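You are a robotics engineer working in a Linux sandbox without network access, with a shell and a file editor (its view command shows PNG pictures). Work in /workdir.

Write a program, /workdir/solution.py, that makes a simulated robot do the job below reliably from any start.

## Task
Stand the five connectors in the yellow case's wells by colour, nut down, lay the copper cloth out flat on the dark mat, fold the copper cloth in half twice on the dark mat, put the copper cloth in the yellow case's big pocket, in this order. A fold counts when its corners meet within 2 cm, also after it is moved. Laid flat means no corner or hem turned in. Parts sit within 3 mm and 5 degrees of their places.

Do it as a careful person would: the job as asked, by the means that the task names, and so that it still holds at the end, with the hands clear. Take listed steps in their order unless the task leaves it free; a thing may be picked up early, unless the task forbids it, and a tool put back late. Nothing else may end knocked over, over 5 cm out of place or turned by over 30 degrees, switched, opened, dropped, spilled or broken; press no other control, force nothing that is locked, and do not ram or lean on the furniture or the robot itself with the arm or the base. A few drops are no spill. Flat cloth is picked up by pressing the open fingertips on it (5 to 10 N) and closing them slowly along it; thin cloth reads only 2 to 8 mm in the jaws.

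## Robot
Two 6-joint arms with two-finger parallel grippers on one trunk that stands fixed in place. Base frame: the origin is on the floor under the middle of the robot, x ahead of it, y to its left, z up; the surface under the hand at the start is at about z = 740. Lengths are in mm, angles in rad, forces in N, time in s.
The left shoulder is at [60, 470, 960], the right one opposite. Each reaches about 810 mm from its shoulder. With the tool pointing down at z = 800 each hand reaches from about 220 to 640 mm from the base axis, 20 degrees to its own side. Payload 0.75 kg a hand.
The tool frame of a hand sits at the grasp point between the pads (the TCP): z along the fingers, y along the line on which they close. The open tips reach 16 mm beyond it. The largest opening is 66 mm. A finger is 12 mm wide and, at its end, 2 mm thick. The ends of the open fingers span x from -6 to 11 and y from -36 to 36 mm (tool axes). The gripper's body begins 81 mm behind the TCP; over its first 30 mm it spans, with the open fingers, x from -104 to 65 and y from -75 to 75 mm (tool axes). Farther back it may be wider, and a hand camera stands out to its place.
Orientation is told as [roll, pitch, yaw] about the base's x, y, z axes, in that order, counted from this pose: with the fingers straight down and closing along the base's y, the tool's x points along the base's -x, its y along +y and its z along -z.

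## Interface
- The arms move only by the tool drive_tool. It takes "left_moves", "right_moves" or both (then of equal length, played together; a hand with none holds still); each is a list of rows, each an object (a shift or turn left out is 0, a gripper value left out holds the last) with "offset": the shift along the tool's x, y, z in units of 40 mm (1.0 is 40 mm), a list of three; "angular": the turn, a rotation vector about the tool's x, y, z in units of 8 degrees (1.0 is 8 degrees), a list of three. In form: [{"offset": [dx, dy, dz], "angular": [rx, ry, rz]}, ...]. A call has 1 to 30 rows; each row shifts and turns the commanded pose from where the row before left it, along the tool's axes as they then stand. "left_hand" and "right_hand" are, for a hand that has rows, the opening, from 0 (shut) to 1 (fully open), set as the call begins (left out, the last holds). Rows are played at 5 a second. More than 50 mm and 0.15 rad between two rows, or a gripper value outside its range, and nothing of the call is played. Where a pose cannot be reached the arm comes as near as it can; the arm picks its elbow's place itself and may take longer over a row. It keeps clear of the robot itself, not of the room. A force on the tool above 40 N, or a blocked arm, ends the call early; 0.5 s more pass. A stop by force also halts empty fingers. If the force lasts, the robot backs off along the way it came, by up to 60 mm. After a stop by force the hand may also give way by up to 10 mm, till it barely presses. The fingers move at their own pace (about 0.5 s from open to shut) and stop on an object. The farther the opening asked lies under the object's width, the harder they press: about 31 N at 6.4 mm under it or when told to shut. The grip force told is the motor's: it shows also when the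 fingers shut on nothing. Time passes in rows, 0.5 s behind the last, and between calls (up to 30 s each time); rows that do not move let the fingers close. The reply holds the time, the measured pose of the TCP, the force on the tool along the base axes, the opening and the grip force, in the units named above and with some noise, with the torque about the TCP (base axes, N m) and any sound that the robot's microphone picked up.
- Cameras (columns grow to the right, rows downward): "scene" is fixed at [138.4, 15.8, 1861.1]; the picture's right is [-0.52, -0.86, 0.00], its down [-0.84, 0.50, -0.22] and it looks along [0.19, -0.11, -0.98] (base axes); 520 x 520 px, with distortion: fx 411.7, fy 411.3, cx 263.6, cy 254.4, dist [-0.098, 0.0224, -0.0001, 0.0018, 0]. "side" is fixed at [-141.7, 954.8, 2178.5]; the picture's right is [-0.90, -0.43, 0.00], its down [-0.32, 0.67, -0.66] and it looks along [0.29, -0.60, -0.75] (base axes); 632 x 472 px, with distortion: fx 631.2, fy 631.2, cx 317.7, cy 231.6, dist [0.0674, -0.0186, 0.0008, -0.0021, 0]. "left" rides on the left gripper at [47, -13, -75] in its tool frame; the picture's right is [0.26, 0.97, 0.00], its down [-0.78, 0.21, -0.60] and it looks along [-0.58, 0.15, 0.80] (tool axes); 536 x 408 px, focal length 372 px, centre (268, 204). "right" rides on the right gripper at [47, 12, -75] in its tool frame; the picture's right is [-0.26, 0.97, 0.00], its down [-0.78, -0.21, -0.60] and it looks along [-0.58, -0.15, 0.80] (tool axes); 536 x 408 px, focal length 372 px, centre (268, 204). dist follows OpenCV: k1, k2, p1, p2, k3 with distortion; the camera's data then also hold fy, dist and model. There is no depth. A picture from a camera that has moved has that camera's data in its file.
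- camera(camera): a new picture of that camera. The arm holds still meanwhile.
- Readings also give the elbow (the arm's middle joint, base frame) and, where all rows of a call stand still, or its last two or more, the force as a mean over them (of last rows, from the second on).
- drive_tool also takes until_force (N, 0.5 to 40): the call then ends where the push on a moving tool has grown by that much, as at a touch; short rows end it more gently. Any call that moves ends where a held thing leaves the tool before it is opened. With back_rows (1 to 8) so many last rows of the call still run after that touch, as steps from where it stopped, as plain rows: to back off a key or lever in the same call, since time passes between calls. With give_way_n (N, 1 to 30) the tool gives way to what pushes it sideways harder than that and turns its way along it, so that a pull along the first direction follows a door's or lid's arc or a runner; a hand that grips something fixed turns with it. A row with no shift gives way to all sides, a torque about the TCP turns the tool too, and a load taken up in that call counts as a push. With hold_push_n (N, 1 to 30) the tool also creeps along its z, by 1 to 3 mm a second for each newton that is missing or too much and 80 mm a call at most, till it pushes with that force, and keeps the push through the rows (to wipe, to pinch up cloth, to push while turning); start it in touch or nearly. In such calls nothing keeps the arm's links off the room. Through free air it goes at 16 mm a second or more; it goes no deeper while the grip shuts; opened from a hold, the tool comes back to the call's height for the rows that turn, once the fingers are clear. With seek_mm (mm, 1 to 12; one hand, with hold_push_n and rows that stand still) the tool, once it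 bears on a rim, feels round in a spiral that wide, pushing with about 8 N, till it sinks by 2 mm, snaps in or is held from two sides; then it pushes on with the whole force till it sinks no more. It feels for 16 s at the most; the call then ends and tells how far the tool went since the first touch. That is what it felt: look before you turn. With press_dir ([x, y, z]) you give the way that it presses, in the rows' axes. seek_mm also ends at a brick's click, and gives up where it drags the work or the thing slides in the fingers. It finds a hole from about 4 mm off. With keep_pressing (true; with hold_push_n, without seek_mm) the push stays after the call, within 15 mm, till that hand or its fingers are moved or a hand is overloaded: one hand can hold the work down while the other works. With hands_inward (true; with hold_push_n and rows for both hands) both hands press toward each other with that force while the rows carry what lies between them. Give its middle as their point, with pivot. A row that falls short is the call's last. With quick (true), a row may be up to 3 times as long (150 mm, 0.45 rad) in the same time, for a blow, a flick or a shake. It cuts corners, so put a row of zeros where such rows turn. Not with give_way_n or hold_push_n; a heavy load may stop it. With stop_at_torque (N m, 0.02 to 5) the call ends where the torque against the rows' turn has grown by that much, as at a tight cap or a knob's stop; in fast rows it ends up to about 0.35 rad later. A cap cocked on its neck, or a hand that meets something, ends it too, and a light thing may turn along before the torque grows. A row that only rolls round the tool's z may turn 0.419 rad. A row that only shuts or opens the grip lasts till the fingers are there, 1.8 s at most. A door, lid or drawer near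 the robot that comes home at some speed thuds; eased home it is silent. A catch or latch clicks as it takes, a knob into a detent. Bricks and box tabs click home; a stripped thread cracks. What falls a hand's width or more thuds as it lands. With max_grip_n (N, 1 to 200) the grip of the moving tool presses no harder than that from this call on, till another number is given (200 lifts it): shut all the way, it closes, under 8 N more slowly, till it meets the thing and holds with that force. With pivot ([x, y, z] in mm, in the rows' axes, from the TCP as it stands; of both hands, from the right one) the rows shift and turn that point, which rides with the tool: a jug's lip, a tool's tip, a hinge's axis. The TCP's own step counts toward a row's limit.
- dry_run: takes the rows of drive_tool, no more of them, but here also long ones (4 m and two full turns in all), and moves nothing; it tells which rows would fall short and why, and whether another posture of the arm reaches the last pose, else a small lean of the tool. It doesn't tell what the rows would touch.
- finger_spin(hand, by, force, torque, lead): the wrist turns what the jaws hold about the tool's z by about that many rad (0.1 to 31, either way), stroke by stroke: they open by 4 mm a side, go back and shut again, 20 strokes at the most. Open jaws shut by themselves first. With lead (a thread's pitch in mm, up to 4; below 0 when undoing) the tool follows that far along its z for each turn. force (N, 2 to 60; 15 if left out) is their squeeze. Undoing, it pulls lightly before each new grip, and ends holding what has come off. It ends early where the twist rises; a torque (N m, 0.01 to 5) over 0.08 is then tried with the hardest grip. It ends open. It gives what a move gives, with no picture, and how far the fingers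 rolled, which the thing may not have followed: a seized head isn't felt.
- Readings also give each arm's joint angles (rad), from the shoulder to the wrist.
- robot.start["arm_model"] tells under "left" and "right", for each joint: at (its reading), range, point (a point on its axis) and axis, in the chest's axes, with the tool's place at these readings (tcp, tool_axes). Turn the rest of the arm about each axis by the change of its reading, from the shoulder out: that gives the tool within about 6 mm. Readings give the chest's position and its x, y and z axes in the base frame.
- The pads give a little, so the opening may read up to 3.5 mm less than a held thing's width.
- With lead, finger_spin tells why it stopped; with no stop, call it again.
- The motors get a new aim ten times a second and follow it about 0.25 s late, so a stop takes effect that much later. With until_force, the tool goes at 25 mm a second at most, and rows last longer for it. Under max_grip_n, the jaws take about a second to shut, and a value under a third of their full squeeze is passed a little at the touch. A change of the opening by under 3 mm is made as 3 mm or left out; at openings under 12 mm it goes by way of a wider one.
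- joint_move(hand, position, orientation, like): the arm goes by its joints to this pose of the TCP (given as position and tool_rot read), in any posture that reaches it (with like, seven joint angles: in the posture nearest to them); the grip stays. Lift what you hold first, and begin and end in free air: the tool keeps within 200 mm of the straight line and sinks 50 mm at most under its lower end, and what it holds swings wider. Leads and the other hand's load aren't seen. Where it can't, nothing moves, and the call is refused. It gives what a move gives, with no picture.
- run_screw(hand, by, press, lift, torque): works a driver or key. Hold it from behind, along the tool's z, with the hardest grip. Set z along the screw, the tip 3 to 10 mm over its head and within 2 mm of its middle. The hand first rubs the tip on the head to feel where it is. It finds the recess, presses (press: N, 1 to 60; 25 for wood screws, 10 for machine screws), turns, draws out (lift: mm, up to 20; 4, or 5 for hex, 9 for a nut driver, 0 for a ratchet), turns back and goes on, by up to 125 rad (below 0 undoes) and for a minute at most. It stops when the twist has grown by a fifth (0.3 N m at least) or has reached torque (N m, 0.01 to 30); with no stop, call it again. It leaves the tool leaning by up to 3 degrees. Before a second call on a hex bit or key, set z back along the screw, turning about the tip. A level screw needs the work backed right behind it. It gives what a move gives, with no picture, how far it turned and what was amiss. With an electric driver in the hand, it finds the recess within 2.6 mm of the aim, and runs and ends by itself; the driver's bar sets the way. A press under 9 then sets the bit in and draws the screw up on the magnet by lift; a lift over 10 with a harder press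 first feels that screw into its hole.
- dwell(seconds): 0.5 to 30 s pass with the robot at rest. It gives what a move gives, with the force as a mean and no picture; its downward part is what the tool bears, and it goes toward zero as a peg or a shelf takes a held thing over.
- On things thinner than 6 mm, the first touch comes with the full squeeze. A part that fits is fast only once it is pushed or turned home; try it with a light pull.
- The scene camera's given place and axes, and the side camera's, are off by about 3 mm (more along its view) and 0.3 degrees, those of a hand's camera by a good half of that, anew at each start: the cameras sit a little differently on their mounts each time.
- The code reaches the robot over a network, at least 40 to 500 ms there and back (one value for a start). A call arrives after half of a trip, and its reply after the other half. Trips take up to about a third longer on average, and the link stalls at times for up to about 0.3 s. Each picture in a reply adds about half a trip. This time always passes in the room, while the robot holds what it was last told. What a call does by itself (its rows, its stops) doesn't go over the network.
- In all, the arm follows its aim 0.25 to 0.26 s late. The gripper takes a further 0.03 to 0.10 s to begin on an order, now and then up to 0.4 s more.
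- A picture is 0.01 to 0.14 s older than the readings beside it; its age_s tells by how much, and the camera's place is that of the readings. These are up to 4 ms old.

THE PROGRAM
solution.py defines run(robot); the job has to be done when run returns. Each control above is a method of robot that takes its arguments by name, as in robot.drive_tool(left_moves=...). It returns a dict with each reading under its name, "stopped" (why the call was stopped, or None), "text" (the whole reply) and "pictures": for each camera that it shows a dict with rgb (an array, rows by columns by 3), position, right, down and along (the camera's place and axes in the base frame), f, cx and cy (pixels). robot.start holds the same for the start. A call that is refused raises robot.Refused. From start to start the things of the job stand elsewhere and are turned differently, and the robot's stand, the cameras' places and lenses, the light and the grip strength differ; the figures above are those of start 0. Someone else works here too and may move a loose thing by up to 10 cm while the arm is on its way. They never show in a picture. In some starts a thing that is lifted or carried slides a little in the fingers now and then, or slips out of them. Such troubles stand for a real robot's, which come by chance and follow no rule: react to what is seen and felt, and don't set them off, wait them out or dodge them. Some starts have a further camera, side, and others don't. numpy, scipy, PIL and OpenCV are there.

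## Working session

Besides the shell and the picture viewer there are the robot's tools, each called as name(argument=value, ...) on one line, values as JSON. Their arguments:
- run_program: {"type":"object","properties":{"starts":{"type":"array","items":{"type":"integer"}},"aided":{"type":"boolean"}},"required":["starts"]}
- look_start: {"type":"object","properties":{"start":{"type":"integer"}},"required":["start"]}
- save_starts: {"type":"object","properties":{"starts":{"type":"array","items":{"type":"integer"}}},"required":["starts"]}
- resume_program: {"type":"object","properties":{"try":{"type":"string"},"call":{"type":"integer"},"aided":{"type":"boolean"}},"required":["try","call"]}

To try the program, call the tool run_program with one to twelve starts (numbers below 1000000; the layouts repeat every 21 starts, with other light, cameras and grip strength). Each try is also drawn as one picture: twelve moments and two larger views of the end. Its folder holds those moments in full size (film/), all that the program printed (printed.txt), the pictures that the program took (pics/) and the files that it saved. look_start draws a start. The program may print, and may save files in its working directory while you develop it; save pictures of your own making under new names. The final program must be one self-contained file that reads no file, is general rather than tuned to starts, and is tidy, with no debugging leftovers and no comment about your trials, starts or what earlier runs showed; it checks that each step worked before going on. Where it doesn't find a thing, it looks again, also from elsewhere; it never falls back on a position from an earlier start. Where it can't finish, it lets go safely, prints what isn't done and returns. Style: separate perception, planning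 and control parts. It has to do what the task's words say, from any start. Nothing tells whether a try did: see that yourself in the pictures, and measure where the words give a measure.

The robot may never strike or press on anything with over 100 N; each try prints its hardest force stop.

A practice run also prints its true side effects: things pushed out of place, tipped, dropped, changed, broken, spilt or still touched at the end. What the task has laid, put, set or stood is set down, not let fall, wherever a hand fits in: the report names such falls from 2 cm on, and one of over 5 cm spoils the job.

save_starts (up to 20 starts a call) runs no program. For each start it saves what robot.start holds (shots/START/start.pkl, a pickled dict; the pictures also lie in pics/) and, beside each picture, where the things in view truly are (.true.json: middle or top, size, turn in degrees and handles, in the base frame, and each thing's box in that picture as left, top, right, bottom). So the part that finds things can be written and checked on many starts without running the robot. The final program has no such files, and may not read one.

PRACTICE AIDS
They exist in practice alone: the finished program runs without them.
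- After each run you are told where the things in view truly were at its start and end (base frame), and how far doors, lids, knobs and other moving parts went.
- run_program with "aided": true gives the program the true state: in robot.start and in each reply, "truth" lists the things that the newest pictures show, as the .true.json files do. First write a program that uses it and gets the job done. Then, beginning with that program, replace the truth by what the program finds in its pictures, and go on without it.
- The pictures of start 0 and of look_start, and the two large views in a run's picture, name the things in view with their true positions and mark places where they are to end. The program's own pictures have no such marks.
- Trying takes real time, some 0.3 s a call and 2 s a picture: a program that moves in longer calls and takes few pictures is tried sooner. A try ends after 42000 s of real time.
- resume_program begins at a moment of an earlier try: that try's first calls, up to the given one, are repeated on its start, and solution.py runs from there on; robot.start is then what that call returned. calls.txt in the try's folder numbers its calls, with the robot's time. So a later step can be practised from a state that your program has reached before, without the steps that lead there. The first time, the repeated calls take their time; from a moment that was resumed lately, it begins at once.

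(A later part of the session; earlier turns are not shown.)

```bash
cd /workdir; ls runs | tail -5; ls runs/080* | head -30; cat src/90_packing.py; cat dev/e72.py; cat dev/c7.py dev/c8.py
```

```text
080_start241
080_start242
080_start243
080_start244
080_start245
runs/080_start234:
calls.txt
film
film.png
log.pkl
log.txt
pics
printed.txt
solution.py

runs/080_start235:
calls.txt
film
film.png
log.pkl
log.txt
pics
printed.txt
solution.py

runs/080_start236:
calls.txt
film
film.png
log.pkl
log.txt
pics
printed.txt
solution.py



# ======================================================================================
# The order of the steps
# ======================================================================================

class Packing:
    """Looks at the cloth and takes the step that its state calls for, till it lies folded in the pocket."""

    MOST_STEPS = 400
    # After this many seconds the cloth is not spread anew, but packed as it has come out.
    PATIENCE = 10000.0
    # How much too long the sides may be: after the first fold, just after the second, and once it is squared up.
    STRIP_SLACK, ROUGH_SLACK, PACKET_SLACK = 13.0, 22.0, 9.5
    # How far apart the corners may look after the first fold, and after the second: at first and in the end.
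    STRIP_SPREAD, PACKET_SPREADS = 15.0, (13.0, 16.5)
    # Between these spreads the top corner is worth drawing over the others.
    DRAWN_FROM, DRAWN_UP_TO = 12.0, 38.0

    def __init__(self, job):
        self.job, self.spreading, self.folding = job, Spreading(job), Folding(job)
        self.history, self.faults = [], set()

    def last(self, *steps):
        return bool(self.history) and self.history[-1] in steps

    def repeats(self, step):
        """How many times running that step has just been taken."""
        return len(list(itertools.takewhile(lambda taken: taken == step, reversed(self.history))))

    def late(self):
        return self.job.clock() > self.PATIENCE

    def accepts(self, good, fault):
        """Whether to go on from a result: if it is good, or if it is too late for another."""
        self.faults.discard(fault)
        if not good and self.late():
            self.faults.add(fault)
        return good or self.late()

    def meets(self, spread):
        """Whether the packet's corners look close enough; with a margin while there is time for another try."""
        return spread < np.interp(self.job.clock() / self.PATIENCE, (0.4, 0.9), self.PACKET_SPREADS)

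    def in_pocket(self, shape):
        return self.last(self.folding.stow) and beyond_pocket(shape, self.job.case) < 6

    def packed(self, shape):
        return self.in_pocket(shape) and self.accepts(self.meets(self.folding.look_at_stack(shape)),
                                                      "the corners of the second fold do not meet")

    def step_for_packet(self, shape):
        folding, half = self.folding, CLOTH_SIDE / 2
        if self.last(folding.quarter):
            return folding.square_up if measures(shape, half, half, self.ROUGH_SLACK) or self.late() else None
        if self.last(folding.stow):
            return None if self.in_pocket(shape) else folding.stow
        spread = folding.look_at_stack(shape)
        if self.last(folding.square_up) and self.DRAWN_FROM < spread < self.DRAWN_UP_TO:
            if norm(top_shift(folding.stack)) > 5:
                return folding.draw_top
        good = self.meets(spread) and measures(shape, half, half, self.PACKET_SLACK)
        return folding.stow if self.accepts(good, "the corners of the second fold do not meet") else None

    def step_for_strip(self, shape):
        good = self.folding.look_at_strip(shape) < self.STRIP_SPREAD
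        return self.folding.quarter if self.accepts(good, "the corners of the first fold do not meet") else None

    def step_for_square(self, shape):
        spreading = self.spreading
        corners = spreading.look_at_corners(shape)
        if turned_in(corners, NEAT_CORNERS) and not self.last(spreading.smooth):
            return spreading.smooth
        bent = turned_in(corners, FLAT_CORNERS)
        if self.accepts(not bent, "a corner of the cloth was turned in"):
            return self.folding.halve
        face_up = spreading.turn_over in self.history[-2:] and all(dent.outward[0] < 0 for dent in bent)
        return spreading.lay_by_near_edge if face_up else spreading.turn_over

    def step_onward(self, shape):
        """The step that goes on from cloth of that shape; None if it has to be spread anew."""
        folding, half = self.folding, CLOTH_SIDE / 2
        if self.last(folding.quarter, folding.square_up, folding.draw_top, folding.stow):
            if measures(shape, half, half, 40):
                return self.step_for_packet(shape)
        if self.last(folding.halve, folding.quarter) and measures(shape, half, CLOTH_SIDE, self.STRIP_SLACK):
            return self.step_for_strip(shape)
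        if is_square(shape) and lies_ready(shape, self.job.mat):
            return self.step_for_square(shape)
        return None

    def step_anew(self, shape):
        """The step that spreads cloth of that shape anew."""
        spreading, folding = self.spreading, self.folding
        if shape.share > 0.68:
            return spreading.lay_again
        folded = self.last(folding.halve, folding.quarter, folding.square_up, folding.draw_top, folding.stow)
        stuck = folded or self.repeats(spreading.open_out) > 1 or not best_tip(self.job.rig.arms["left"], shape)
        return spreading.fetch if stuck else spreading.open_out

    def run(self):
        """Gives what is amiss with the cloth in the end."""
        for _ in range(self.MOST_STEPS):
            shape = self.spreading.shape()
            try:
                if self.packed(shape):
                    return sorted(self.faults)
                step = self.step_onward(shape)
                if step is None or self.repeats(step) > 2:
                    if self.late():
                        break
                    step = self.step_anew(shape)
                self.job.report(f"{step.__name__}: the cloth covers {shape.share:.0%} of its size")
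                self.history.append(step)
                step(shape)
            except Setback as trouble:
                self.job.report(trouble)
                self.spreading.let_go()
        return ["the cloth does not lie folded twice in the pocket"]


def do_job(job):
    """Gives what is not done."""
    job.survey()
    undone = [f"the {name} connector is not in its well" for name in Seating(job).run()]
    job.find_landmarks()
    return undone + Packing(job).run()


def run(robot):
    job = Job(robot)
    try:
        undone = do_job(job)
    except Setback as trouble:
        undone = [f"the job was broken off: {trouble}"]
        job.rig.still(HANDS, 2, gaps=dict.fromkeys(HANDS, FULL_GAP))
    job.park(*HANDS)
    job.report("not done: " + "; ".join(undone) if undone else "done")

def conn_truth(job):
    return ' '.join('%s%s/%s'%(t['name'][0],I(t['centre']),t.get('tilt')) for t in job.rig.readings.get('truth') or [] if t['name'].split()[0] in CONNECTORS)
def _rnd(self,r,*a): print('      true',conn_truth(self.job))
_wrap(Seating,'look_round',_rnd)
def _spot(self,r,c): t=true_conn(self.job,c); print('   [%d] spot'%NCALL[0],I(moved(r,c.length/2*UP)),'tilt %d'%(np.arccos(min(1,r[2,2]))/DEG),int(heading(-r[:2,2])/DEG),'%.2f'%self.loose[c.name][1],t and (t['centre'],t['tilt']))
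_wrap(Seating,'spot',_spot)
def _rec(self,c,*a): print('   [%d] recover held'%NCALL[0],self.held is not None,'gap',self.rig.gap('right'),'at',I(self.rig.pose('right')[:3]))
_wrap(Seating,'recover',before=_rec)
_ote=off_the_edge
def off_the_edge(p,*a):
    r=_ote(p,*a); print('   inland',I(p[:3]),'run %d'%(r[0]-p[0])); return r
NDROP=2; DROPS={}; RNG=[None]; COUNT=[None]
_sc=Seating.carry
def carry(self,c,goal):
    if DROPS.pop(c.name,0): COUNT[0]=[int(RNG[0].integers(7,15)),c]
    try: _sc(self,c,goal)
    finally:
        if COUNT[0]: DROPS[c.name]=1
        COUNT[0]=None
Seating.carry=carry
_drive=Rig.drive
def drive(self,rows,gaps=None,**o):
    if COUNT[0]:
        k,c=COUNT[0]; r=rows['right']
        if len(r)>k:
            COUNT[0]=None
            if k: _drive(self,{'right':r[:k]},gaps,**o)
            p=self.pose('right'); _drive(self,{'right':(r[k:k+3]+[np.zeros(6)]*3)[:3]},{'right':2*c.radius+8}); _drive(self,{'right':[np.zeros(6)]*2},{'right':0})
            SUM.append('X'); print('   [%d] DROPPED'%NCALL[0],I(p[:3]),I(self.pose('right')[:3])); return 'dropped'
        COUNT[0][0]-=len(r)
    return _drive(self,rows,gaps,**o)
Rig.drive=drive
def experiment(job):
    LIMIT[0]=800
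    RNG[0]=np.random.default_rng(int(abs(job.rig.readings['right_position'][1])*1000+abs(job.rig.readings['left_position'][0])*10))
    for n in RNG[0].permutation(list(CONNECTORS))[:NDROP]: DROPS[str(n)]=1
    try:
        job.survey(); print('mat',job.mat,'case',job.case)
        SUM.append('END%s'%Seating(job).run())
    except TimeUp: SUM.append('TIME')
    finally: builtins.print(*SUM,'t%d'%job.rig.readings['clock'])

def I(a): return str(np.rint(a).astype(int).tolist()).replace(' ','')
def F1(a): return str(np.round(np.asarray(a,float),1).tolist()).replace(' ','')
def _fmt(a):
    if isinstance(a,Tip): return 'Tip(%s,%d,f%.0f)'%(I(a.xy),heading(a.outward)/DEG,a.flaw)
    if isinstance(a,Connector): return a.name
    if isinstance(a,dict): return '{'+' '.join(k[0]+':'+_fmt(v) for k,v in a.items())+'}'
    if isinstance(a,(Shape,list)) or callable(a): return ''
    if isinstance(a,np.ndarray): return I(a)
    return '%.2f'%a if isinstance(a,float) else str(a)
SUM=[]; LIMIT=[1e9]
class TimeUp(Exception): pass
def _wrap(cls,name,after=None,short=None,before=None):
    f=getattr(cls,name)
    def g(self,*a,**k):
        if short:
            if self.rig.readings['clock']>LIMIT[0]: raise TimeUp
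            print('[%d] %s t=%d'%(NCALL[0],name.upper(),self.rig.readings['clock']),*[_fmt(x) for x in a]); SUM.append(short+(a[0].name[0] if a and isinstance(a[0],Connector) else ''))
        if before: before(self,*a,**k)
        try: r=f(self,*a,**k)
        except Setback as e:
            if short and not hasattr(e,'told'): print('   [%d] SETBACK'%NCALL[0],e); SUM.append('!'); e.told=1
            raise
        if after: after(self,r,*a,**k)
        return r
    g.__name__=name
    setattr(cls,name,g)
def corners_now(job):
    t=cloth_truth(job)
    return np.array(t['own_corners'],float) if t else None
def meet(c,strip):
    D=norm(c[:,None]-c[None]); return np.sort(D,1)[:,1].max() if strip else D.max()
def _shape(self,shape):
    t=cloth_truth(self.job); F=shape.frame()
    c=np.array(t['own_corners']) if t else np.zeros((4,3))
    print('[%d] SHAPE %.3f/%s'%(NCALL[0],shape.share,t and t['lies_open']),'true',I(c))
    last=[s for s in ['x']+SUM if s[0] in 'DSLBFWGx'][-1].replace('Dt','Ft')
    if shape.share>.68 or last[0] in 'FW': print('      frame',I(F),I(side_lengths(F)),[_fmt(d) for d in shape.dents(8)])
    SUM.append('%d'%(100*t['lies_open']) if t else '?')
    if last[0] in 'FW' and t:
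        m=meet(c,t['lies_open']>.4); print('      MEET %.0f'%m,'beyond %.0f'%beyond_pocket(shape,self.job.case) if last=='W' else ''); SUM.append('(%.0f)'%m)
def _touch(self,r,poses,gap,push):
    print('   [%d] touch %d'%(NCALL[0],gap),*['%s miss%s at%s yaw %.0f lean %.0f'%(h[0],I((self.rig.pose(h)-p)[:3]),I(self.tips(h)[:2]),p[3]/DEG,norm(p[4:])/DEG) for h,p in poses.items()])
def _shut(self,r,hands,push,*a,**k):
    c=''
    if isinstance(self,Spreading):
        self.rig.look(list(hands)[0]); c=corners_now(self.job)
    print('   [%d] gaps'%NCALL[0],[self.rig.gap(h) for h in hands],'at',[I(self.tips(h)-(0,0,744))+I(self.rig.pose(h)[4:]/DEG) for h in hands],'' if c is None or len(c)==0 else I(c))
def _take(self,r,*a,**k): print('   took',_fmt(r))
def _loc(self,r,spots,poses): print('   located',*['%s%s rise %.0f'%(h[0],I(r[h].xy-spots[h].xy),r[h].rise) for h in r])
def _hems(self,r,hems,*a,**k): c=corners_now(self.job); print('   [%d] hems'%NCALL[0],*[h[0]+I(r[h].xy-hems[h].xy) for h in r],'' if c is None else I(c))
def _prerel(self,poses,*a,**k):
    if isinstance(self,Folding):
        self.rig.look('left' if 'left' in poses else 'scene'); c=corners_now(self.job); print('   [%d] low'%NCALL[0],[I(self.tips(h)-(0,0,744)) for h in poses],'' if c is None else I(c))
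_slide=Rig.slide
def slide(self,hand,start,finish,push):
    a=self.pose(hand)-start; _slide(self,hand,start,finish,push); print('   [%d] slid'%NCALL[0],hand[0],I(finish[:2]),'miss',I(a[:3]),I((self.pose(hand)-finish)[:3]))
Rig.slide=slide
_wrap(Handling,'locate',_loc); _wrap(Folding,'find_hems',_hems); pass
_wrap(Handling,'shape',_shape); _wrap(Handling,'touch_down',_touch); _wrap(Handling,'shut',_shut); _wrap(Handling,'take',_take)
for n,s in (('open_out','O'),('lay_again','A'),('lay_by_near_edge','An'),('turn_over','At'),('draw_out','D'),('lay_triangle','S'),('lay_by_edge','L'),('smooth','B'),('fetch','G')): _wrap(Spreading,n,short=s)
for n,s in (('halve','F1'),('quarter','F2'),('square_up','FQ'),('stow','W')): _wrap(Folding,n,short=s)

def true_conn(job,c):
    for t in job.rig.readings.get('truth') or []:
        if t['name'].startswith(c.name): return t
def _round(self,r,*a): print('   [%d] loose'%NCALL[0],{k:(I(w[:3,3]),'up' if w[2,2]>.9 else int(heading(-w[:2,2])/DEG),round(float(s),2)) for k,(w,s) in self.loose.items()},'seated',sorted(self.seated))
def _picked(self,r,c,gap,plan): p=self.rig.pose('right'); print('   [%d] picked'%NCALL[0],I(p[:3]),I(p[3:]/DEG),'gap',self.rig.gap('right'),'held',F1(self.held[:3,3]))
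def _aim(self,r,c): print('   [%d] aim held'%NCALL[0],F1(self.held[:3,3]),I(self.held[:2,2]/DEG),'case',F1(self.job.case[:2]),'depth %.0f'%self.depth())
def _line(self,r,c,yaw): print('   [%d] mouth'%NCALL[0],F1((self.rig.pose('right')-r)[:3]),'yaw',int(yaw/DEG))
def _press(self,r): print('   [%d] pressed depth %.1f'%(NCALL[0],self.depth())); SUM.extend(['p']*(not r))
def _carried(self,r,c,goal): print('   [%d] carried, low %.0f'%(NCALL[0],self.lowest(c,self.rig.pose('right'))))
def _seat(self,r,c): t=true_conn(self.job,c); print('   truth',t and (t['centre'],t.get('foot_top_z')),'well',I(self.well(c)))
_wrap(Seating,'look_round',_round); _wrap(Seating,'pick_up',_picked); _wrap(Seating,'aim',_aim); _wrap(Seating,'line_up',_line); _wrap(Seating,'press_home',_press); _wrap(Seating,'carry',_carried)
_wrap(Seating,'seat',_seat,short='s'); _wrap(Seating,'stand_up',short='u'); _wrap(Seating,'set_down',short='d')
_lies=lies_at
def lies_at(view,hem,z):
    r=_lies(view,hem,z); c=corners_now(JOB[0]); print('   [%d] lifted'%NCALL[0],I(moved(view.tool,TIP*UP)-(0,0,744)),'TOP ONLY' if r else 'lower held','' if c is None else I(c)); SUM.extend(['t']*int(r)); return r
_carry=Handling.carry
def carry(self,stations,**k):
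    _carry(self,stations,**k)
    if isinstance(self,Folding) and k.get('rest')==3:
        self.rig.look('scene'); c=corners_now(self.job); print('   [%d] hanging'%NCALL[0],[I(self.tips(h)-(0,0,744)) for h in stations[0]],'' if c is None else I(c))
Handling.carry=carry

_carry2=Handling.carry
def carry(self,stations,**k):
    if isinstance(self,Folding) and SUM[-1] in('FQ','W') and len(stations)>3:
        n=3 if SUM[-1]=='FQ' else len(stations)-2
        _carry2(self,stations[:n],**k); self.rig.look('scene'); c=corners_now(self.job); print('   [%d] towing'%NCALL[0],I(self.tips('right')-(0,0,744)),'' if c is None else I(c)); _carry2(self,stations[n:],**k)
    else: _carry2(self,stations,**k)
ORDER=[[0,1,2,3]]
def _order(self,shape):
    c=corners_now(self.job)
    if c is None: return
    m=c.mean(0); ORDER[0]=[int(np.argmax((c[:,:2]-m[:2])@d)) for d in ((-1,-1),(1,-1),(1,1),(-1,1))]; print('   order',ORDER[0]); SUM.append('KL' if ORDER[0][3]%2 else 'KR')
_wrap(Folding,'halve',before=_order)
def REL(job):
    c=corners_now(job)
    if c is None: return ''
    c=c[ORDER[0]]; return ' '.join(I(c[k]-c[0]) for k in (1,2,3))+' bottom '+I(c[0])+' 3d %.0f'%meet(c,0)
def _stack(self,r,shape):
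    print('   [%d] STACK %.1f'%(NCALL[0],r),'offset',I(self.stack.offset),'top',I(self.stack.top),REL(self.job)); SUM.append('e%.0f'%r)
def _above(self,tips,z=MAT_Z):
    for h,v in self.look_along({h:Tip(t.xy,-t.outward) for h,t in tips.items()},-35).items(): print('   [%d] ABOVE'%NCALL[0],h,F1(tips[h].xy),F1(tips[h].outward*100))
def _prestack(self,shape):
    if support_z(shape.middle,self.job.mat,self.job.case)==MAT_Z: _above(self,{'left':frame_tips(shape.frame())[3]})
_wrap(Folding,'look_at_stack',_stack)
_wrap(Folding,'draw_top',short='Dt')
_bl=bluntness
def bluntness(view,corner,z):
    r=_bl(view,corner,z); c=corners_now(JOB[0]); t=''
    if c is not None:
        k=norm(c[:,:2]-corner.xy).argmin(); d=np.sort(norm(c-c[k]))[1:3]; t='short %.0f z %.0f sides %s'%((corner.xy-c[k,:2])@corner.outward,c[k,2]-743,I(d))
    print('   [%d] BLUNT %.1f'%(NCALL[0],r),I(corner.xy),t); return r
def _fold(self,r,fold,run,tilt): print('   [%d] FOLDGRIP'%NCALL[0],'run %d tilt %.2f'%(run,tilt),'held' if r else 'MISSED',I(fold.xy),REL(self.job)); SUM.append('g%.0f'%self.rig.gap('right') if r else 'm')
_wrap(Folding,'take_fold',_fold)

_strip=Folding.look_at_strip
def look_at_strip(self,shape):
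    r=_strip(self,shape); c=corners_now(self.job); SUM.append('e%.0f'%r)
    if c is None: return r
    c=c[ORDER[0]]; print('   [%d] STRIP %.1f'%(NCALL[0],r),'L',I(c[3]-c[2]),'R',I(c[0]-c[1]))
    return meet(c,1)-5 if BY_TRUTH[0] else r
BY_TRUTH=[False]
Folding.look_at_strip=look_at_strip

_lbe=Spreading.lay_by_edge
def lay_by_edge(self,face):
    print('   [%d] FACE'%NCALL[0],face,self.rig.gap('left'),self.rig.gap('right')); _lbe(self,face)
Spreading.lay_by_edge=lay_by_edge
```

```bash
cd /workdir; cat src/30_connectors.py; cat src/50_control.py; cat src/60_survey.py
```

```text
# ======================================================================================
# Perception: the connectors
# ======================================================================================

ANY = none_of()
NUT = [(0, 10), (18, 10)]
STANDING, LYING, ASKEW = "standing", "lying", "askew"


def posture(where):
    """How a connector with that frame rests; askew, it leans on something."""
    return STANDING if where[2, 2] > 0.985 else LYING if abs(where[2, 2]) < 0.15 else ASKEW


def best_of(*fits):
    return max(filter(None, fits), key=lambda fit: fit[1], default=None)


class Connector:
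    """A connector's shape, in a frame with its origin under the nut and z along it.

    body and cap are stacks of circles (height, radius): the coloured part and the metal end.
    """

    # How far a fit may turn and shift it, in its own axes. Lying, its x points up.
    LOOSE = {STANDING: np.array([1e-4, 1e-4, 1e-4, 10, 10, 1e-2]), LYING: np.array([0.3, 0.06, 1e-4, 1.0, 10, 10]),
             ASKEW: np.array([0.15, 0.2, 1e-4, 5, 5, 5])}
    SEATED = np.array([0.01, 0.01, 1e-4, 0.7, 0.7, 10])
    HELD = np.array([1e-4, 1e-4, 1e-4, 0.1, 1.0, 1.0])
    SLIPPED = np.array([0.008, 0.015, 1e-4, 1.0, 1.0, 3])
    # The slopes of its axis at which an askew connector is looked for.
    RISES = (-0.55, -0.2, 0.2, 0.5, 0.8, 1.1)

    def __init__(self, name, body, cap, grip_height, side_height):
        self.name, self.label = name, COLOUR[name]
        self.body, self.cap = np.array(body, float), cap
        self.grip_height, self.side_height = grip_height, side_height
        self.length = max(height for height, _ in body + cap)
        self.radius = self.body[:, 1].max()

    @staticmethod
    def upright(where):
        return where[2, 2] > 0.9

    def middle(self, where):
        return moved(where, self.side_height * UP)

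    def along(self, axis, middle):
        """Its frame with that axis and middle, and with x up."""
        across = unit(np.cross(axis, UP))
        return frame(np.c_[np.cross(across, axis), across, axis], middle - self.side_height * axis)

    def middle_height(self, rise):
        """How high its middle is over the floor that its lower end rests on."""
        lower_part = self.side_height if rise > 0 else self.length - self.side_height
        return self.radius * np.cos(rise) + lower_part * abs(np.sin(rise))

    def lying(self, spot, angle, rise=0.0):
        """Its frame when it lies with its middle over that spot of the floor."""
        return self.along(np.r_[np.cos(rise) * way(angle), np.sin(rise)], spot + self.middle_height(rise) * UP)

    def posts(self, where):
        """The room it takes, as rows of [x, y, top, radius]."""
        if self.upright(where):
            return [[*moved(where, self.length * UP), self.radius]]
        heights = np.linspace(8, self.length - 8, 4)
        return [[*moved(where, height * UP) + self.radius * UP, self.radius] for height in heights]

    @staticmethod
    def silhouette(view, where, circles, count):
        """Points round a stack as the camera sees it, their ways outward and along, and its hull."""
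        ring = way(np.arange(40) * np.pi / 20).T
        points = np.vstack([at_height(ring * radius, height) for height, radius in circles])
        pixels = view.project(moved(where, points)).astype(np.float32)
        hull = cv2.convexHull(pixels, returnPoints=False)[:, 0]
        closed = np.r_[hull, hull[0]]
        steps = np.diff(pixels[closed], axis=0)
        run = np.r_[0, np.cumsum(norm(steps))]
        stations = (np.arange(count) + 0.5) / count * run[-1]
        rim = np.stack([np.interp(stations, run, points[closed, k]) for k in range(3)], 1)
        normals = -left_of(unit(steps[np.searchsorted(run, stations) - 1]))
        to_own = view.frame[:3, :2].T @ where[:3, :3]
        return rim, normals @ to_own, left_of(normals) @ to_own, pixels[hull]

    def outline(self, view, where):
        """The edges that show in this view, in the connector's own frame."""
        other = none_of(self.label)
        if self.label != WHITE:
            body, nut = (any_of(self.label), other), (other, other)
        elif self.upright(where):
            body = nut = (any_of(WHITE, SLATE), ANY)
        else:
            body = nut = (ANY, other)
        stacks = [(self.body, 60, *body)]
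        stacks += [(self.cap, 40, other, ANY)] if self.cap else []
        stacks += [] if self.upright(where) else [(NUT, 40, *nut)]
        stacks.sort(key=lambda stack: norm(moved(where, np.mean(stack[0], 0)[0] * UP) - view.eye))
        parts, nearer = [], []
        for circles, count, inside, outside in stacks:
            *edges, hull = self.silhouette(view, where, circles, count)
            pixels = view.project(moved(where, edges[0]))
            free = [all(cv2.pointPolygonTest(other, tuple(p), True) < -2 for other in nearer) for p in pixels]
            parts.append(Outline(*edges, inside, outside)[np.array(free)])
            nearer.append(hull)
        return sum(parts[1:], parts[0])

    def fit(self, view, where, spread, reaches=(5, 3)):
        """Fits the connector's frame to the picture. Gives it and the share of edges that agree."""
        pivot = frame(np.eye(3), self.side_height * UP)
        outline = self.outline(view, where)

        def place(x):
            return where @ pivot @ twist(x) @ np.linalg.inv(pivot)

        fit = fit_outline(view, lambda x: (outline.moved(place(x)), view.frame), np.zeros(6),
                          spread, reaches)
        if not fit or not self.filled(view, place(fit[0])):
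            return where, 0.0
        where = place(fit[0])
        return where, self.outline(view, where).moved(where).agreeing(view).mean()

    def filled(self, view, where):
        """Whether the inside of its body's picture shows its colour."""
        rim = self.silhouette(view, where, self.body, 24)[0]
        inner = rim.mean(0) + np.linspace(0.2, 0.85, 5)[:, None, None] * (rim - rim.mean(0))
        pixels = view.project(moved(where, inner))
        own = view.shows(pixels, any_of(self.label)).mean()
        if self.label == WHITE:
            own = (view.shows(pixels, any_of(WHITE, SLATE)) & (view.pick(view.light, pixels, 0) > 1.3)).mean()
        glare = COPPER if self.label in (ORANGE, RED) else WHITE
        fitting = view.shows(pixels, any_of(self.label, glare, WHITE, SLATE, DARK)).mean()
        least = 0.02 if self.cap else 0.5 if self.label == WHITE and self.upright(where) else 0.3
        return own > least and fitting > 0.7

    def held(self, view, expected):
        """Its frame in the tool's: the expected one, unless it is seen to have slipped. None if it doesn't show."""
        before = view.tool @ expected
        kept, kept_share = self.fit(view, before, self.HELD)
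        slides = np.mgrid[-9:9.1:1.5, -3:3.1:1.5, -6:24.1:1.5].reshape(3, -1).T @ view.tool[:3, :3].T
        pads = view.tool @ frame(np.eye(3), 8 * UP)
        best, best_share = before, 0.0
        for tilt in np.arange(-64, 65, 4) * DEG if kept_share < 0.6 else []:
            where = pads @ twist(np.r_[0, tilt, 0, 0, 0, 0]) @ np.linalg.inv(pads) @ before
            shares = self.outline(view, where).moved(where).shares(view, slides, 0.9)
            shares = shares - 0.004 * norm(slides) - 0.15 * abs(tilt)
            if shares.max() > best_share:
                best, best_share = frame(np.eye(3), slides[shares.argmax()]) @ where, shares.max()
        where, share = self.fit(view, best, self.SLIPPED)
        if kept_share < 0.3 and max(share, best_share) < 0.55:
            return None
        if share < max(0.55, kept_share + 0.2):
            where = kept if kept_share > 0.5 else before
        return np.linalg.inv(view.tool) @ where

    def patches(self, view, case):
        """Pixels in the middle of patches of this colour and about this width, those off the case first."""
        closing = np.ones((7, 7) if self.label == WHITE else (3, 3))
        mask = cv2.morphologyEx((view.labels == self.label).astype(np.uint8), cv2.MORPH_CLOSE, closing)
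        depth = cv2.distanceTransform(np.pad(mask, 1), cv2.DIST_L2, 5)[1:-1, 1:-1]
        rows, columns = np.nonzero((depth == ndimage.maximum_filter(depth, 15)) & (depth > 1.3))
        pixels = np.c_[columns, rows]
        places = view.on_plane(pixels, CASE_RIM_Z)
        widths = depth[rows, columns] * ((places - view.eye) @ view.frame[:3, 2]) / view.focal[0]
        least = 0.55 if self.label == WHITE else 0.12
        fitting = (widths > least * self.radius) & (widths < 1.8 * self.radius) & BENCH.holds(places)
        on_case, kept = (np.abs(unplaced(case, places)) < CASE_HALF).all(1), []
        for k in sorted(np.flatnonzero(fitting), key=lambda k: (on_case[k] and self.label == ORANGE, -widths[k])):
            if all(norm(places[k] - places[other]) > 15 for other in kept):
                kept.append(k)
        return pixels[kept[:8]]

    def guesses(self, view, pixel, mat, case, rises):
        """Frames in which it could rest behind that pixel, each with its search's reach. Standing, it has no rise."""
        standing = self.body[:, 0].mean() if self.label == GREEN else self.side_height
        for level, rise in itertools.product((TABLE_Z, RING_Z), rises):
            xy = view.on_plane(pixel, level + (standing if rise is None else self.middle_height(rise)))[:2]
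            floors = [support_z(xy + 22 * bool(rise) * step, mat, case) for step in SQUARE]
            floor = min(floors, key=lambda z: abs(z - level))
            if abs(floor - level) > 10 or (np.abs(unplaced(case, xy) - (-70, 70)) > (260, 420)).any():
                continue
            if rise is None:
                yield frame(np.eye(3), at_height(xy, floor)), 21
                continue
            for angle in np.linspace(0, 2 * np.pi, int(31 * np.cos(rise)) - 1, endpoint=False):
                yield self.lying(at_height(xy, floor), angle, rise), 6 if self.cap else 12

    def best_fit(self, view, starts):
        """The best fit from these frames on, with its score; None if it is poor.

        The score is the share of its edges that show, less a little where it was free to lean.
        """
        fits = []
        for start in starts:
            where, share = self.fit(view, start, self.LOOSE[posture(start)])
            if posture(start) == ASKEW:
                where, share = self.along(where[:3, 2], self.middle(where)), share - 0.08
            fits.append((where, share))
        return best_of(*(fit for fit in fits if fit[1] > 0.55))

    def near(self, view, last_seen, reach):
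        """Its fit within reach of where it was last seen, or None."""
        shift, _ = self.outline(view, last_seen).moved(last_seen).best_shift(view, reach, 1.5)
        return self.best_fit(view, [last_seen, frame(np.eye(3), shift) @ last_seen])

    def search(self, view, mat, case, rises):
        starts = []
        for pixel in self.patches(view, case):
            tried = {STANDING: [], LYING: [], ASKEW: []}
            for where, reach in self.guesses(view, pixel, mat, case, rises):
                shift, share = self.outline(view, where).moved(where).best_shift(view, reach, 1.5)
                tried[posture(where)].append((share, frame(np.eye(3), shift) @ where))
            for guesses in tried.values():
                starts += [where for share, where in sorted(guesses, key=lambda guess: -guess[0])[:3] if share > 0.35]
        well = at_height(placed(case, WELLS[self.name]), RING_Z)
        loose = [where for where in starts if posture(where) != STANDING or norm(where[:3, 3] - well) > 30]
        return self.best_fit(view, loose)

    def find(self, view, mat, case, thorough):
        """Its fit, wherever it stands or lies outside its well, or None. If thorough, also where it leans."""
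        found = self.search(view, mat, case, (None, 0.0))
        if thorough and (found is None or found[1] < 0.75):
            return best_of(found, self.search(view, mat, case, self.RISES))
        return found

    def in_well(self, view, well):
        """Its frame if it stands on the floor of the well at that place, else None."""
        where, share = self.fit(view, frame(np.eye(3), at_height(well, WELL_FLOOR_Z)), self.SEATED, (6, 4, 3))
        return where if share > 0.38 and abs(where[2, 3] - WELL_FLOOR_Z) < 4 else None


SLEEVE, PLUG_END = [(27.2, 10), (46, 10), (47, 9)], [(47, 8), (56.5, 8)]
CONNECTORS = {c.name: c for c in (
    Connector("white", [(30, 16), (56.6, 16)], [], 50, 44),
    Connector("blue", SLEEVE, PLUG_END, 48, 37),
    Connector("orange", SLEEVE, PLUG_END, 48, 37),
    Connector("red", SLEEVE, PLUG_END, 48, 37),
    Connector("green", [(18.7, 8.5), (40, 8.4), (76, 6), (79, 5.2), (80, 4)], [], 48, 35))}


# ======================================================================================
# Control: the robot's calls, in true poses
# ======================================================================================

OUT_OF_REACH = "out of reach"


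class Rig:
    """Moves the hands and takes pictures, with the arms' errors taken out."""

    MAX_ROWS = 30

    def __init__(self, robot):
        self.robot = robot
        self.readings = {key: value for key, value in robot.start.items() if key != "pictures"}
        chest = np.array(self.readings["chest position"])
        self.arms = {hand: Arm(self.readings["arm_model"][hand], chest) for hand in HANDS}
        self.aims = {hand: self.read_frame(hand) for hand in HANDS}
        self.fixed_cameras = [camera for camera in ("scene", "side") if camera in robot.start.get("pictures", {})]
        self.tones = {}
        self.scene_twist = np.zeros(6)

    def call(self, control, **arguments):
        try:
            reply = getattr(self.robot, control)(**arguments)
        except self.robot.Refused as refusal:
            raise Setback(f"a call was refused: {refusal}") from refusal
        self.readings.update({key: value for key, value in reply.items() if key != "pictures"})
        return reply

    def joints(self, hand):
        return np.array(self.readings[hand + "_joint angles"])[Arm.JOINTS]

    def read_frame(self, hand):
        rotation = Rotation.from_euler("xyz", self.readings[hand + "_tool_rot"]).as_matrix()
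        return frame(rotation @ FINGERS_DOWN, self.readings[hand + "_position"])

    def tool(self, hand):
        return self.arms[hand].correction(self.joints(hand)) @ self.read_frame(hand)

    def pose(self, hand):
        tool = self.tool(hand)
        return pose_of(tool, self.arms[hand].bearing(tool[:3, 3]) - self.joints(hand)[5] * self.arms[hand].roll_sign)

    def lag(self, hand):
        """The twist from where the hand was told to be to where it is."""
        return twist_of(np.linalg.inv(self.aims[hand]) @ self.read_frame(hand))

    def gap(self, hand):
        return self.readings[hand + "_finger_gap"]

    def look(self, camera):
        view = View(self.call("camera", camera=camera)["pictures"][camera], self.tones.get(camera))
        if camera in HANDS:
            view.joints, view.tool, view.gap = self.joints(camera), self.tool(camera), self.gap(camera)
            view.frame = self.arms[camera].true_camera(view.joints, view.read_frame)
        elif camera == "scene":
            view.frame = view.read_frame @ twist(self.scene_twist)
        return view

    def rows(self, hand, poses, start, longest=1.0):
        """Rows that lead from the read frame start through the true poses."""
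        arm, q, rows = self.arms[hand], self.joints(hand), []
        for p in poses:
            solved = arm.joints_for(p, 0.0)
            q = q if solved is None else solved
            goal = np.linalg.inv(arm.correction(q)) @ frame_of(p)
            step = np.linalg.inv(start) @ goal
            shift, rotvec = step[:3, 3], rotvec_of(step[:3, :3])
            shift = shift * min(1.0, longest * 49 / max(norm(shift), 1e-9))
            rotvec = rotvec * min(1.0, longest * 0.148 / max(norm(rotvec), 1e-9))
            rows.append(np.r_[rotvec, shift])
            start = start @ twist(rows[-1])
        return rows

    @staticmethod
    def moves(rows):
        return {hand + "_moves": [{"offset": (s[3:] / 40).tolist(), "angular": (s[:3] / (8 * DEG)).tolist()}
                                  for s in steps] for hand, steps in rows.items()}

    def drive(self, rows, gaps=None, **options):
        """Plays rows (hand: list of twists in the tool's axes). Gives why it stopped, or None."""
        count = len(next(iter(rows.values())))
        for first in range(0, count, self.MAX_ROWS):
            part = {hand: steps[first:first + self.MAX_ROWS] for hand, steps in rows.items()}
            arguments = self.moves(part)
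            if first == 0:
                arguments.update({hand + "_hand": float(gap / FULL_GAP) for hand, gap in (gaps or {}).items()})
            reply = self.call("drive_tool", **arguments, **options)
            stopped = reply["stopped"] or (OUT_OF_REACH if OUT_OF_REACH in reply["text"] else None)
            for hand, steps in part.items():
                for step in steps:
                    self.aims[hand] = self.aims[hand] @ twist(step)
                if stopped or norm(self.lag(hand)[3:]) > 45:
                    self.aims[hand] = self.read_frame(hand)
                elif "hold_push_n" in options:
                    self.aims[hand] = self.aims[hand] @ frame(np.eye(3), self.lag(hand)[5] * UP)
            if stopped:
                return stopped
        return None

    def glide(self, paths, pace=35.0, gaps=None, rest=0, heed=0.2, **options):
        """Leads the hands through their poses (hand: list of poses), pace mm a row.

        heed: the share of the joints' present lag that the way makes up for.
        """
        paths = {hand: [self.pose(hand), *path] for hand, path in paths.items()}
        legs = {hand: list(zip(path, path[1:])) for hand, path in paths.items()}
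        poses = {hand: [] for hand in paths}
        for leg in zip(*legs.values()):
            count = max(max(norm(b[:3] - a[:3]) / pace, norm(b[3:] - a[3:]) / min(0.125, pace / 150))
                        for a, b in leg)
            count = max(1, int(np.ceil(count - 0.2)))
            for hand, (a, b) in zip(paths, leg):
                poses[hand] += [a + (b - a) * (k + 1) / count for k in range(count)]
        for hand in paths:
            self.aims[hand] = self.aims[hand] @ twist(heed * self.lag(hand))
        rows = {hand: self.rows(hand, poses[hand], self.aims[hand]) + [np.zeros(6)] * rest
                for hand in paths}
        return self.drive(rows, gaps, **options)

    def settle(self, goals, **options):
        """A short step to the goals (hand: pose) that makes up for the joints' present lag."""
        stopped = self.glide({hand: [goal] for hand, goal in goals.items()}, pace=5, heed=0.75, **options)
        if stopped and stopped != OUT_OF_REACH:
            raise Setback("the way is blocked")

    def descend(self, goals, heights, offset=raised, **options):
        """Comes down on the goals step by step. The joints keep turning one way, so their lag is steady."""
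        for height in heights:
            self.settle({hand: offset(goal, height) for hand, goal in goals.items()}, **options)

    def slide(self, hand, start, finish, push):
        """Moves the pressing hand from one pose to the other, and makes up for what friction holds back."""
        for _ in range(3):
            frames = [frame_of(p) for p in np.linspace(start, finish, int(norm(finish[:2] - start[:2]) / 10) + 2)]
            self.drive({hand: steps_through(frames)}, hold_push_n=push)
            start = np.r_[self.pose(hand)[:2], finish[2:]]
            if norm(finish[:2] - start[:2]) < 3:
                break

    def still(self, hands, count, gaps=None, **options):
        return self.drive({hand: [np.zeros(6)] * count for hand in hands}, gaps, **options)


# ======================================================================================
# The job
# ======================================================================================

PARK = {"left": pose((170, 690), 1020, 0.6), "right": pose((170, -690), 1020, -0.6)}
OUTLOOK = {"left": pose((260, 220), 1120, -0.4), "right": pose((260, -300), 1120, 0.2)}

# Places from which the hands look at the landmarks: offset, height, yaw, lean (degrees).
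SURVEY_VIEWS = {
    "right": [("case", (-170, 0), 1030, 0, (0, 0)), ("case", (-120, 0), 880, 0, (0, 0)),
              ("case", (-100, 60), 900, -55, (0, 0)), ("case", (-60, -20), 960, 10, (-22, 0)),
              ("case", (-110, -70), 900, 65, (0, 0)), ("mat", (-130, -200), 1000, 45, (0, 0)),
              ("mat", (-110, -60), 900, 130, (10, 15)), ("mat", (-60, -70), 940, 55, (12, 16)),
              ("mat", (60, -120), 890, -40, (20, 15))],
    "left": [("mat", (-160, 140), 1030, -40, (0, 0)), ("mat", (-100, 200), 900, 0, (0, 0)),
             ("mat", (60, 170), 870, 5, (22, -12)), ("mat", (-60, 50), 950, -80, (10, -20)),
             ("mat", (-120, -30), 890, -90, (12, -30)), ("mat", (-110, 130), 890, -140, (0, 0)),
             ("mat", (-130, 150), 880, 100, (0, 0))],
}


class Job:
    """What all steps share: the robot, where the mat and the case are, and how the hands hold the cloth."""

    def __init__(self, robot):
        self.rig = Rig(robot)
        self.mat = self.case = None
        self.touch = np.array([2.0, 2.0])
        self.held = {}

    def clock(self):
        return self.rig.readings["clock"]

    def report(self, text):
        print(f"{self.clock():5.0f} s: {text}")

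    def park(self, *hands):
        """Takes the hands up and out of the fixed cameras' way."""
        rig = self.rig
        paths = {}
        for hand in hands:
            now = rig.pose(hand)
            if norm(now[:3] - PARK[hand][:3]) > 40:
                clear = now if now[2] > 900 else rig.arms[hand].reaching(now[:2], 890, now[3], now[4:])
                paths[hand] = [clear, PARK[hand]]
        if paths and rig.glide(paths, pace=45):
            for hand in [*paths] * 2:
                rig.glide({hand: [PARK[hand]]}, pace=30)

    def overviews(self, free=HANDS):
        """Pictures of the bench from one place after another, with the free hands out of the way."""
        self.park(*free)
        for camera in self.rig.fixed_cameras:
            yield self.rig.look(camera)
        for hand in free:
            self.rig.glide({hand: [OUTLOOK[hand]]}, pace=45, rest=1)
            view = self.rig.look(hand)
            self.park(hand)
            yield view

    def first_seen(self, find, what, free=HANDS):
        for view in self.overviews(free):
            found = find(view)
            if found is not None:
                return found
        raise Setback(f"the {what} is not to be seen")

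    def find_landmarks(self):
        """Finds the mat and the case again, in case they have been moved."""
        scene = next(self.overviews())
        for name, place in (("mat", find_mat(scene)), ("case", find_case(scene))):
            if place is not None and norm(place[:2] - getattr(self, name)[:2]) > 4:
                setattr(self, name, place)

    def learn_tone(self, camera, view):
        """Takes a camera's colour cast from its first good view of the mat."""
        tone = None if camera in self.rig.tones else view.tone_on(self.mat)
        if tone:
            self.rig.tones[camera] = tone
            view.set_tone(tone)

    def survey(self):
        """Finds the mat and the case, and measures each arm's errors against them."""
        rig = self.rig
        self.mat = self.first_seen(find_mat, "mat")
        scene = rig.look("scene")
        self.learn_tone("scene", scene)
        self.case = self.first_seen(find_case, "case")
        survey = Survey(rig.arms, self.mat, self.case)
        survey.add("scene", scene, 0.9 * DEG)
        for hand in HANDS:
            doubt = 9 * DEG
            for landmark, offset, z, yaw, lean in SURVEY_VIEWS[hand]:
                goal = pose(getattr(survey, landmark)[:2] + offset, z, yaw * DEG, np.array(lean) * DEG)
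                if rig.arms[hand].joints_for(goal) is None:
                    continue
                rig.glide({hand: [goal]}, pace=45, rest=1)
                view = rig.look(hand)
                self.learn_tone(hand, view)
                if survey.add(hand, view, doubt):
                    survey.solve()
                    doubt = 2.7 * DEG
            self.park(hand)
        self.mat, self.case, rig.scene_twist = survey.mat, survey.case, survey.scene_twist
```

```bash
cd /workdir/runs; for s in 236 240; do echo == $s; grep -v 'text:' 080_start$s/log.txt | cut -c1-260 | head -90; done
```

```text
== 236
mat [427.95 -28.73   0.  ] case [ 434.29 -373.65    0.  ]
   [41] loose {'blue': ('[241,-274,740]', 'up', 0.86), 'green': ('[238,-314,740]', 'up', 1.0), 'orange': ('[259,-409,740]', 'up', 0.82), 'red': ('[241,-361,740]', 'up', 0.76), 'white': ('[241,-493,740]', 'up', 0.9)} seated []
      true r[241,-361,768]/0 o[259,-409,768]/0 b[241,-274,768]/0 w[241,-494,769]/0 g[238,-315,780]/0
   79 s: seat white
[41] SEAT t=78 white
   [43] spot [240,-493,768] tilt 0 157 0.97 ([241.0, -494.0, 769.0], 0)
   [46] spot [240,-493,768] tilt 0 157 0.98 ([241.0, -494.0, 769.0], 0)
   [51] picked [240,-493,790] [-2,0,0] gap 30.8 held [-0.3,0.0,49.8]
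   inland [240,-493,808] run 23
   [53] carried, low 789
   [55] aim held [-0.3,0.7,50.0] [0,0] case [434.4,-373.6] depth -17
   [62] aim held [-0.3,1.1,49.8] [0,0] case [434.2,-373.4] depth -24
   [65] mouth [-0.0,0.5,2.9] yaw 0
   [70] pressed depth 22.3
   truth ([322.0, -418.0, 779.0], [750.0, 808.0]) well [321,-418]
  128 s: seat blue
[74] SEAT t=127 blue
   [76] spot [241,-274,768] tilt 0 113 0.94 ([241.0, -274.0, 768.0], 0)
   [79] spot [241,-274,768] tilt 0 165 0.86 ([241.0, -274.0, 768.0], 0)
   [84] picked [240,-275,787] [62,-8,-16] gap 18.6 held [-16.3,0.1,44.5]
   inland [240,-275,805] run 24
   [86] carried, low 789
   [88] aim held [-15.5,0.5,45.7] [18,0] case [434.8,-373.5] depth -16
   [91] mouth [0.6,0.5,3.8] yaw 75
   [96] pressed depth 23.8
   truth ([320.0, -375.0, 778.0], [750.0, 806.0]) well [320,-373]
  166 s: seat orange
[100] SEAT t=166 orange
   [102] spot [259,-408,768] tilt 0 58 0.90 ([259.0, -409.0, 768.0], 0)
   [105] spot [259,-408,768] tilt 0 110 0.94 ([259.0, -409.0, 768.0], 0)
   [110] picked [260,-408,788] [12,0,0] gap 18.7 held [0.9,-0.1,48.0]
   inland [260,-408,806] run 6
   [114] DROPPED [260,-366,860] [275,-332,861]
   [114] SETBACK the hand was stopped on its way
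  189 s: the hand was stopped on its way
   [114] recover held True gap 0.0 at [275,-332,861]
   [148] loose {'green': ('[237,-314,740]', 'up', 1.0), 'orange': ('[254,-372,751]', 34, 0.73), 'red': ('[233,-351,746]', -7, 0.82)} seated ['blue', 'white']
      true r[206,-349,750]/90 o[231,-389,750]/90 b[320,-375,778]/0 w[321,-421,779]/0 g[238,-315,780]/0
  267 s: stand_up red
[148] STAND_UP t=266 red
   [150] spot [297,-312,801] tilt 46 18 0.58 ([206.0, -349.0, 750.0], 90)
   [160] SETBACK the red connector is not in the fingers
  292 s: the red connector is not in the fingers
   [160] recover held False gap 0.0 at [290,-314,814]
   [194] loose {'green': ('[238,-314,740]', 'up', 1.0), 'orange': ('[253,-370,748]', 35, 0.73), 'red': ('[233,-351,746]', -9, 0.76)} seated ['blue', 'white']
      true r[206,-349,750]/90 o[231,-389,750]/90 b[320,-375,778]/0 w[321,-421,779]/0 g[238,-315,780]/0
  374 s: seat green
[194] SEAT t=374 green
   [196] spot [238,-314,780] tilt 0 143 1.00 ([238.0, -315.0, 780.0], 0)
   [199] spot [238,-314,780] tilt 0 144 1.00 ([238.0, -315.0, 780.0], 0)
   [204] picked [238,-315,788] [1,-3,0] gap 15.5 held [-2.5,-0.2,47.6]
   inland [238,-315,806] run 24
   [206] carried, low 789
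   [208] aim held [-2.4,-1.4,47.5] [3,0] case [432.6,-375.0] depth -17
   [215] aim held [-1.7,-1.0,46.2] [3,0] case [432.8,-375.0] depth -25
   [218] mouth [-0.1,0.2,3.7] yaw -89
   [223] pressed depth 21.5
   truth ([321.0, -465.0, 790.0], [750.0, 830.0]) well [321,-464]
  428 s: stand_up orange
[227] STAND_UP t=427 orange
   [229] spot [231,-388,750] tilt 86 32 0.85 ([231.0, -389.0, 750.0], 90)
   [239] picked [230,-395,763] [32,-16,4] gap 18.6 held [-35.8,0.4,10.1]
[239] SET_DOWN t=447 orange
   inland [230,-395,781] run 15
   [241] carried, low 848
   [250] spot [402,-116,751] tilt 86 -14 0.70 ([403.0, -117.0, 752.0], 90)
   [260] picked [382,-111,760] [-15,45,-12] gap 18.7 held [-27.9,-1.3,40.2]
[260] SET_DOWN t=484 orange
   inland [382,-111,778] run 0
   [263] carried, low 862
  503 s: seat orange
[270] SEAT t=502 orange
   [272] spot [393,-113,770] tilt 0 82 0.91 ([394.0, -115.0, 770.0], 0)
   [275] spot [393,-113,770] tilt 0 178 0.95 ([394.0, -115.0, 770.0], 0)
   [280] picked [392,-113,788] [47,0,0] gap 18.8 held [-0.6,-0.0,46.1]
   inland [392,-113,806] run 0
   [283] carried, low 796
   [286] aim held [-0.6,1.6,46.8] [0,0] case [433.1,-375.5] depth -22
   [289] mouth [-0.3,-0.8,3.2] yaw 85
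  [292] stopped: stopped in row 3 (right hand): it sank and bears again, or is held from two sides; the commanded pose is now the measured one
   [294] pressed depth 24.5
   truth ([320.0, -333.0, 778.0], [750.0, 806.0]) well [318,-333]
  552 s: stand_up red
[298] STAND_UP t=552 red
   [300] spot [297,-311,800] tilt 46 17 0.57 ([206.0, -349.0, 750.0], 90)
   [310] SETBACK the red connector is not in the fingers
  574 s: the red connector is not in the fingers
   [310] recover held False gap 0.0 at [288,-311,817]
   [344] loose {'red': ('[233,-353,747]', -11, 0.81)} seated ['blue', 'green', 'orange', 'white']
      true r[206,-349,750]/90 o[320,-333,778]/0 b[320,-374,778]/0 w[320,-421,779]/0 g[320,-464,790]/0
== 240
mat [430.48 -33.28   0.  ] case [ 436.24 -378.44    0.  ]
   [43] loose {'blue': ('[243,-279,740]', 'up', 0.9), 'green': ('[234,-327,740]', 'up', 1.0), 'orange': ('[231,-371,740]', 'up', 0.67), 'red': ('[291,-601,740]', 'up', 0.9), 'white': ('[339,-553,740]', 'up', 0.95)} seated []
      true r[290,-597,768]/0 o[230,-367,768]/0 b[242,-275,768]/0 w[339,-549,769]/0 g[232,-324,780]/0
   77 s: seat white
[43] SEAT t=77 white
   [45] spot [339,-553,768] tilt 0 -179 0.92 ([339.0, -549.0, 769.0], 0)
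   [48] spot [339,-552,768] tilt 0 177 0.98 ([339.0, -549.0, 769.0], 0)
   [53] picked [338,-553,790] [-16,0,0] gap 30.8 held [-1.1,-0.1,49.7]
   inland [338,-553,808] run 0
   [55] carried, low 788
   [57] aim held [-0.9,-2.0,49.5] [0,0] case [435.6,-378.0] depth -16
   [60] mouth [0.5,0.9,2.9] yaw -14
   [65] pressed depth 22.4
   truth ([322.0, -418.0, 779.0], [750.0, 808.0]) well [323,-422]
  112 s: seat blue
[69] SEAT t=111 blue
   [71] spot [243,-279,768] tilt 0 -168 0.90 ([242.0, -275.0, 768.0], 0)
   [74] spot [244,-279,768] tilt 0 -166 0.90 ([242.0, -275.0, 768.0], 0)
   [79] picked [243,-279,788] [51,-6,-7] gap 18.8 held [-8.3,0.0,46.8]
   inland [243,-279,806] run 24
   [83] DROPPED [293,-327,835] [320,-376,836]
   [83] SETBACK the hand was stopped on its way
  131 s: the hand was stopped on its way
   [83] recover held True gap 0.0 at [320,-376,836]
   [117] loose {'blue': ('[283,-336,753]', 19, 0.73), 'orange': ('[230,-370,740]', 'up', 0.84), 'red': ('[291,-600,740]', 'up', 0.91), 'green': ('[237,-310,750]', -53, 0.87)} seated ['white']
      true r[290,-597,768]/0 o[230,-368,768]/0 b[253,-342,750]/90 w[322,-418,779]/0 g[213,-277,749]/93
  214 s: seat orange
[117] SEAT t=214 orange
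   [119] spot [231,-372,768] tilt 0 178 0.78 ([230.0, -368.0, 768.0], 0)
   [122] spot [231,-371,768] tilt 0 177 0.90 ([230.0, -368.0, 768.0], 0)
   [127] picked [232,-372,788] [0,-7,0] gap 18.9 held [-5.7,0.1,47.9]
   inland [232,-372,806] run 0
   [131] DROPPED [287,-345,838] [318,-333,838]
   [131] SETBACK the hand was stopped on its way
  238 s: the hand was stopped on its way
   [131] recover held True gap 0.0 at [318,-333,838]
   [165] loose {'blue': ('[282,-327,752]', 20, 0.73), 'red': ('[291,-600,740]', 'up', 0.95), 'green': ('[237,-310,749]', -52, 0.88), 'orange': ('[219,-379,750]', -81, 0.71)} seated ['white']
      true r[290,-597,768]/0 o[215,-348,750]/90 b[252,-334,750]/90 w[322,-418,779]/0 g[213,-277,749]/93
  322 s: seat red
[165] SEAT t=321 red
   [167] spot [291,-600,768] tilt 0 -132 0.88 ([290.0, -597.0, 768.0], 0)
   [170] spot [291,-600,768] tilt 0 -160 0.89 ([290.0, -597.0, 768.0], 0)
   [175] picked [290,-601,787] [-30,0,0] gap 18.8 held [-0.4,-0.0,46.8]
   inland [290,-601,805] run 12
   [177] carried, low 821
   [181] aim held [-0.4,-1.9,46.5] [0,0] case [436.4,-377.9] depth -19
   [184] mouth [0.3,-0.0,2.7] yaw -30
   [189] pressed depth 22.3
   truth ([321.0, -289.0, 778.0], [750.0, 806.0]) well [323,-293]
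  364 s: stand_up green
[193] STAND_UP t=363 green
   [195] spot [215,-280,748] tilt 94 -54 0.70 ([213.0, -277.0, 749.0], 93)
   [205] picked [226,-285,762] [126,-19,8] gap 15.6 held [32.5,0.3,1.0]
[205] SET_DOWN t=381 green
   inland [226,-285,780] run 18
   [207] carried, low 828
   [216] spot [393,-110,751] tilt 90 -40 0.82 ([391.0, -107.0, 751.0], 93)
   [226] picked [387,-106,761] [-41,36,-31] gap 15.4 held [-26.7,-0.7,39.0]
[226] SET_DOWN t=414 green
   inland [387,-106,779] run 0
   [229] carried, low 841
  431 s: seat green
[236] SEAT t=431 green
   [238] spot [394,-121,782] tilt 0 -176 0.93 ([391.0, -117.0, 782.0], 0)
   [241] spot [393,-121,782] tilt 0 176 0.90 ([391.0, -117.0, 782.0], 0)
   [246] picked [391,-120,789] [46,0,0] gap 15.4 held [-0.8,-0.1,47.2]
   inland [391,-120,807] run 0
   [249] carried, low 791
   [251] aim held [1.1,-0.5,44.4] [1,0] case [436.4,-377.9] depth -21
   [254] mouth [-0.4,0.5,3.3] yaw 89
  [257] stopped: stopped in row 3 (right hand): it sank and bears again, or is held from two sides; the commanded pose is now the measured one
   [259] pressed depth 21.6
   truth ([323.0, -460.0, 790.0], [750.0, 830.0]) well [324,-464]
  472 s: stand_up blue
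[263] STAND_UP t=472 blue
   [265] spot [254,-338,750] tilt 87 19 0.78 ([252.0, -334.0, 750.0], 90)
   [275] picked [248,-341,759] [20,-11,-4] gap 18.9 held [-35.7,-0.3,2.8]
[275] SET_DOWN t=488 blue
   inland [248,-341,777] run 0
   [277] carried, low 849
   [286] spot [407,-123,752] tilt 88 -12 0.70 ([405.0, -120.0, 752.0], 90)
   [296] picked [388,-117,761] [-13,46,-11] gap 18.8 held [-26.6,-0.3,40.1]
[296] SET_DOWN t=519 blue
   inland [388,-117,779] run 0
   [299] carried, low 862
  537 s: seat blue
[306] SEAT t=537 blue
   [308] spot [395,-120,770] tilt 0 174 0.96 ([393.0, -116.0, 770.0], 0)
   [311] spot [395,-120,770] tilt 0 -176 0.95 ([393.0, -116.0, 770.0], 0)
   [316] picked [396,-117,792] [47,0,0] gap 18.9 held [3.1,0.0,50.2]
```

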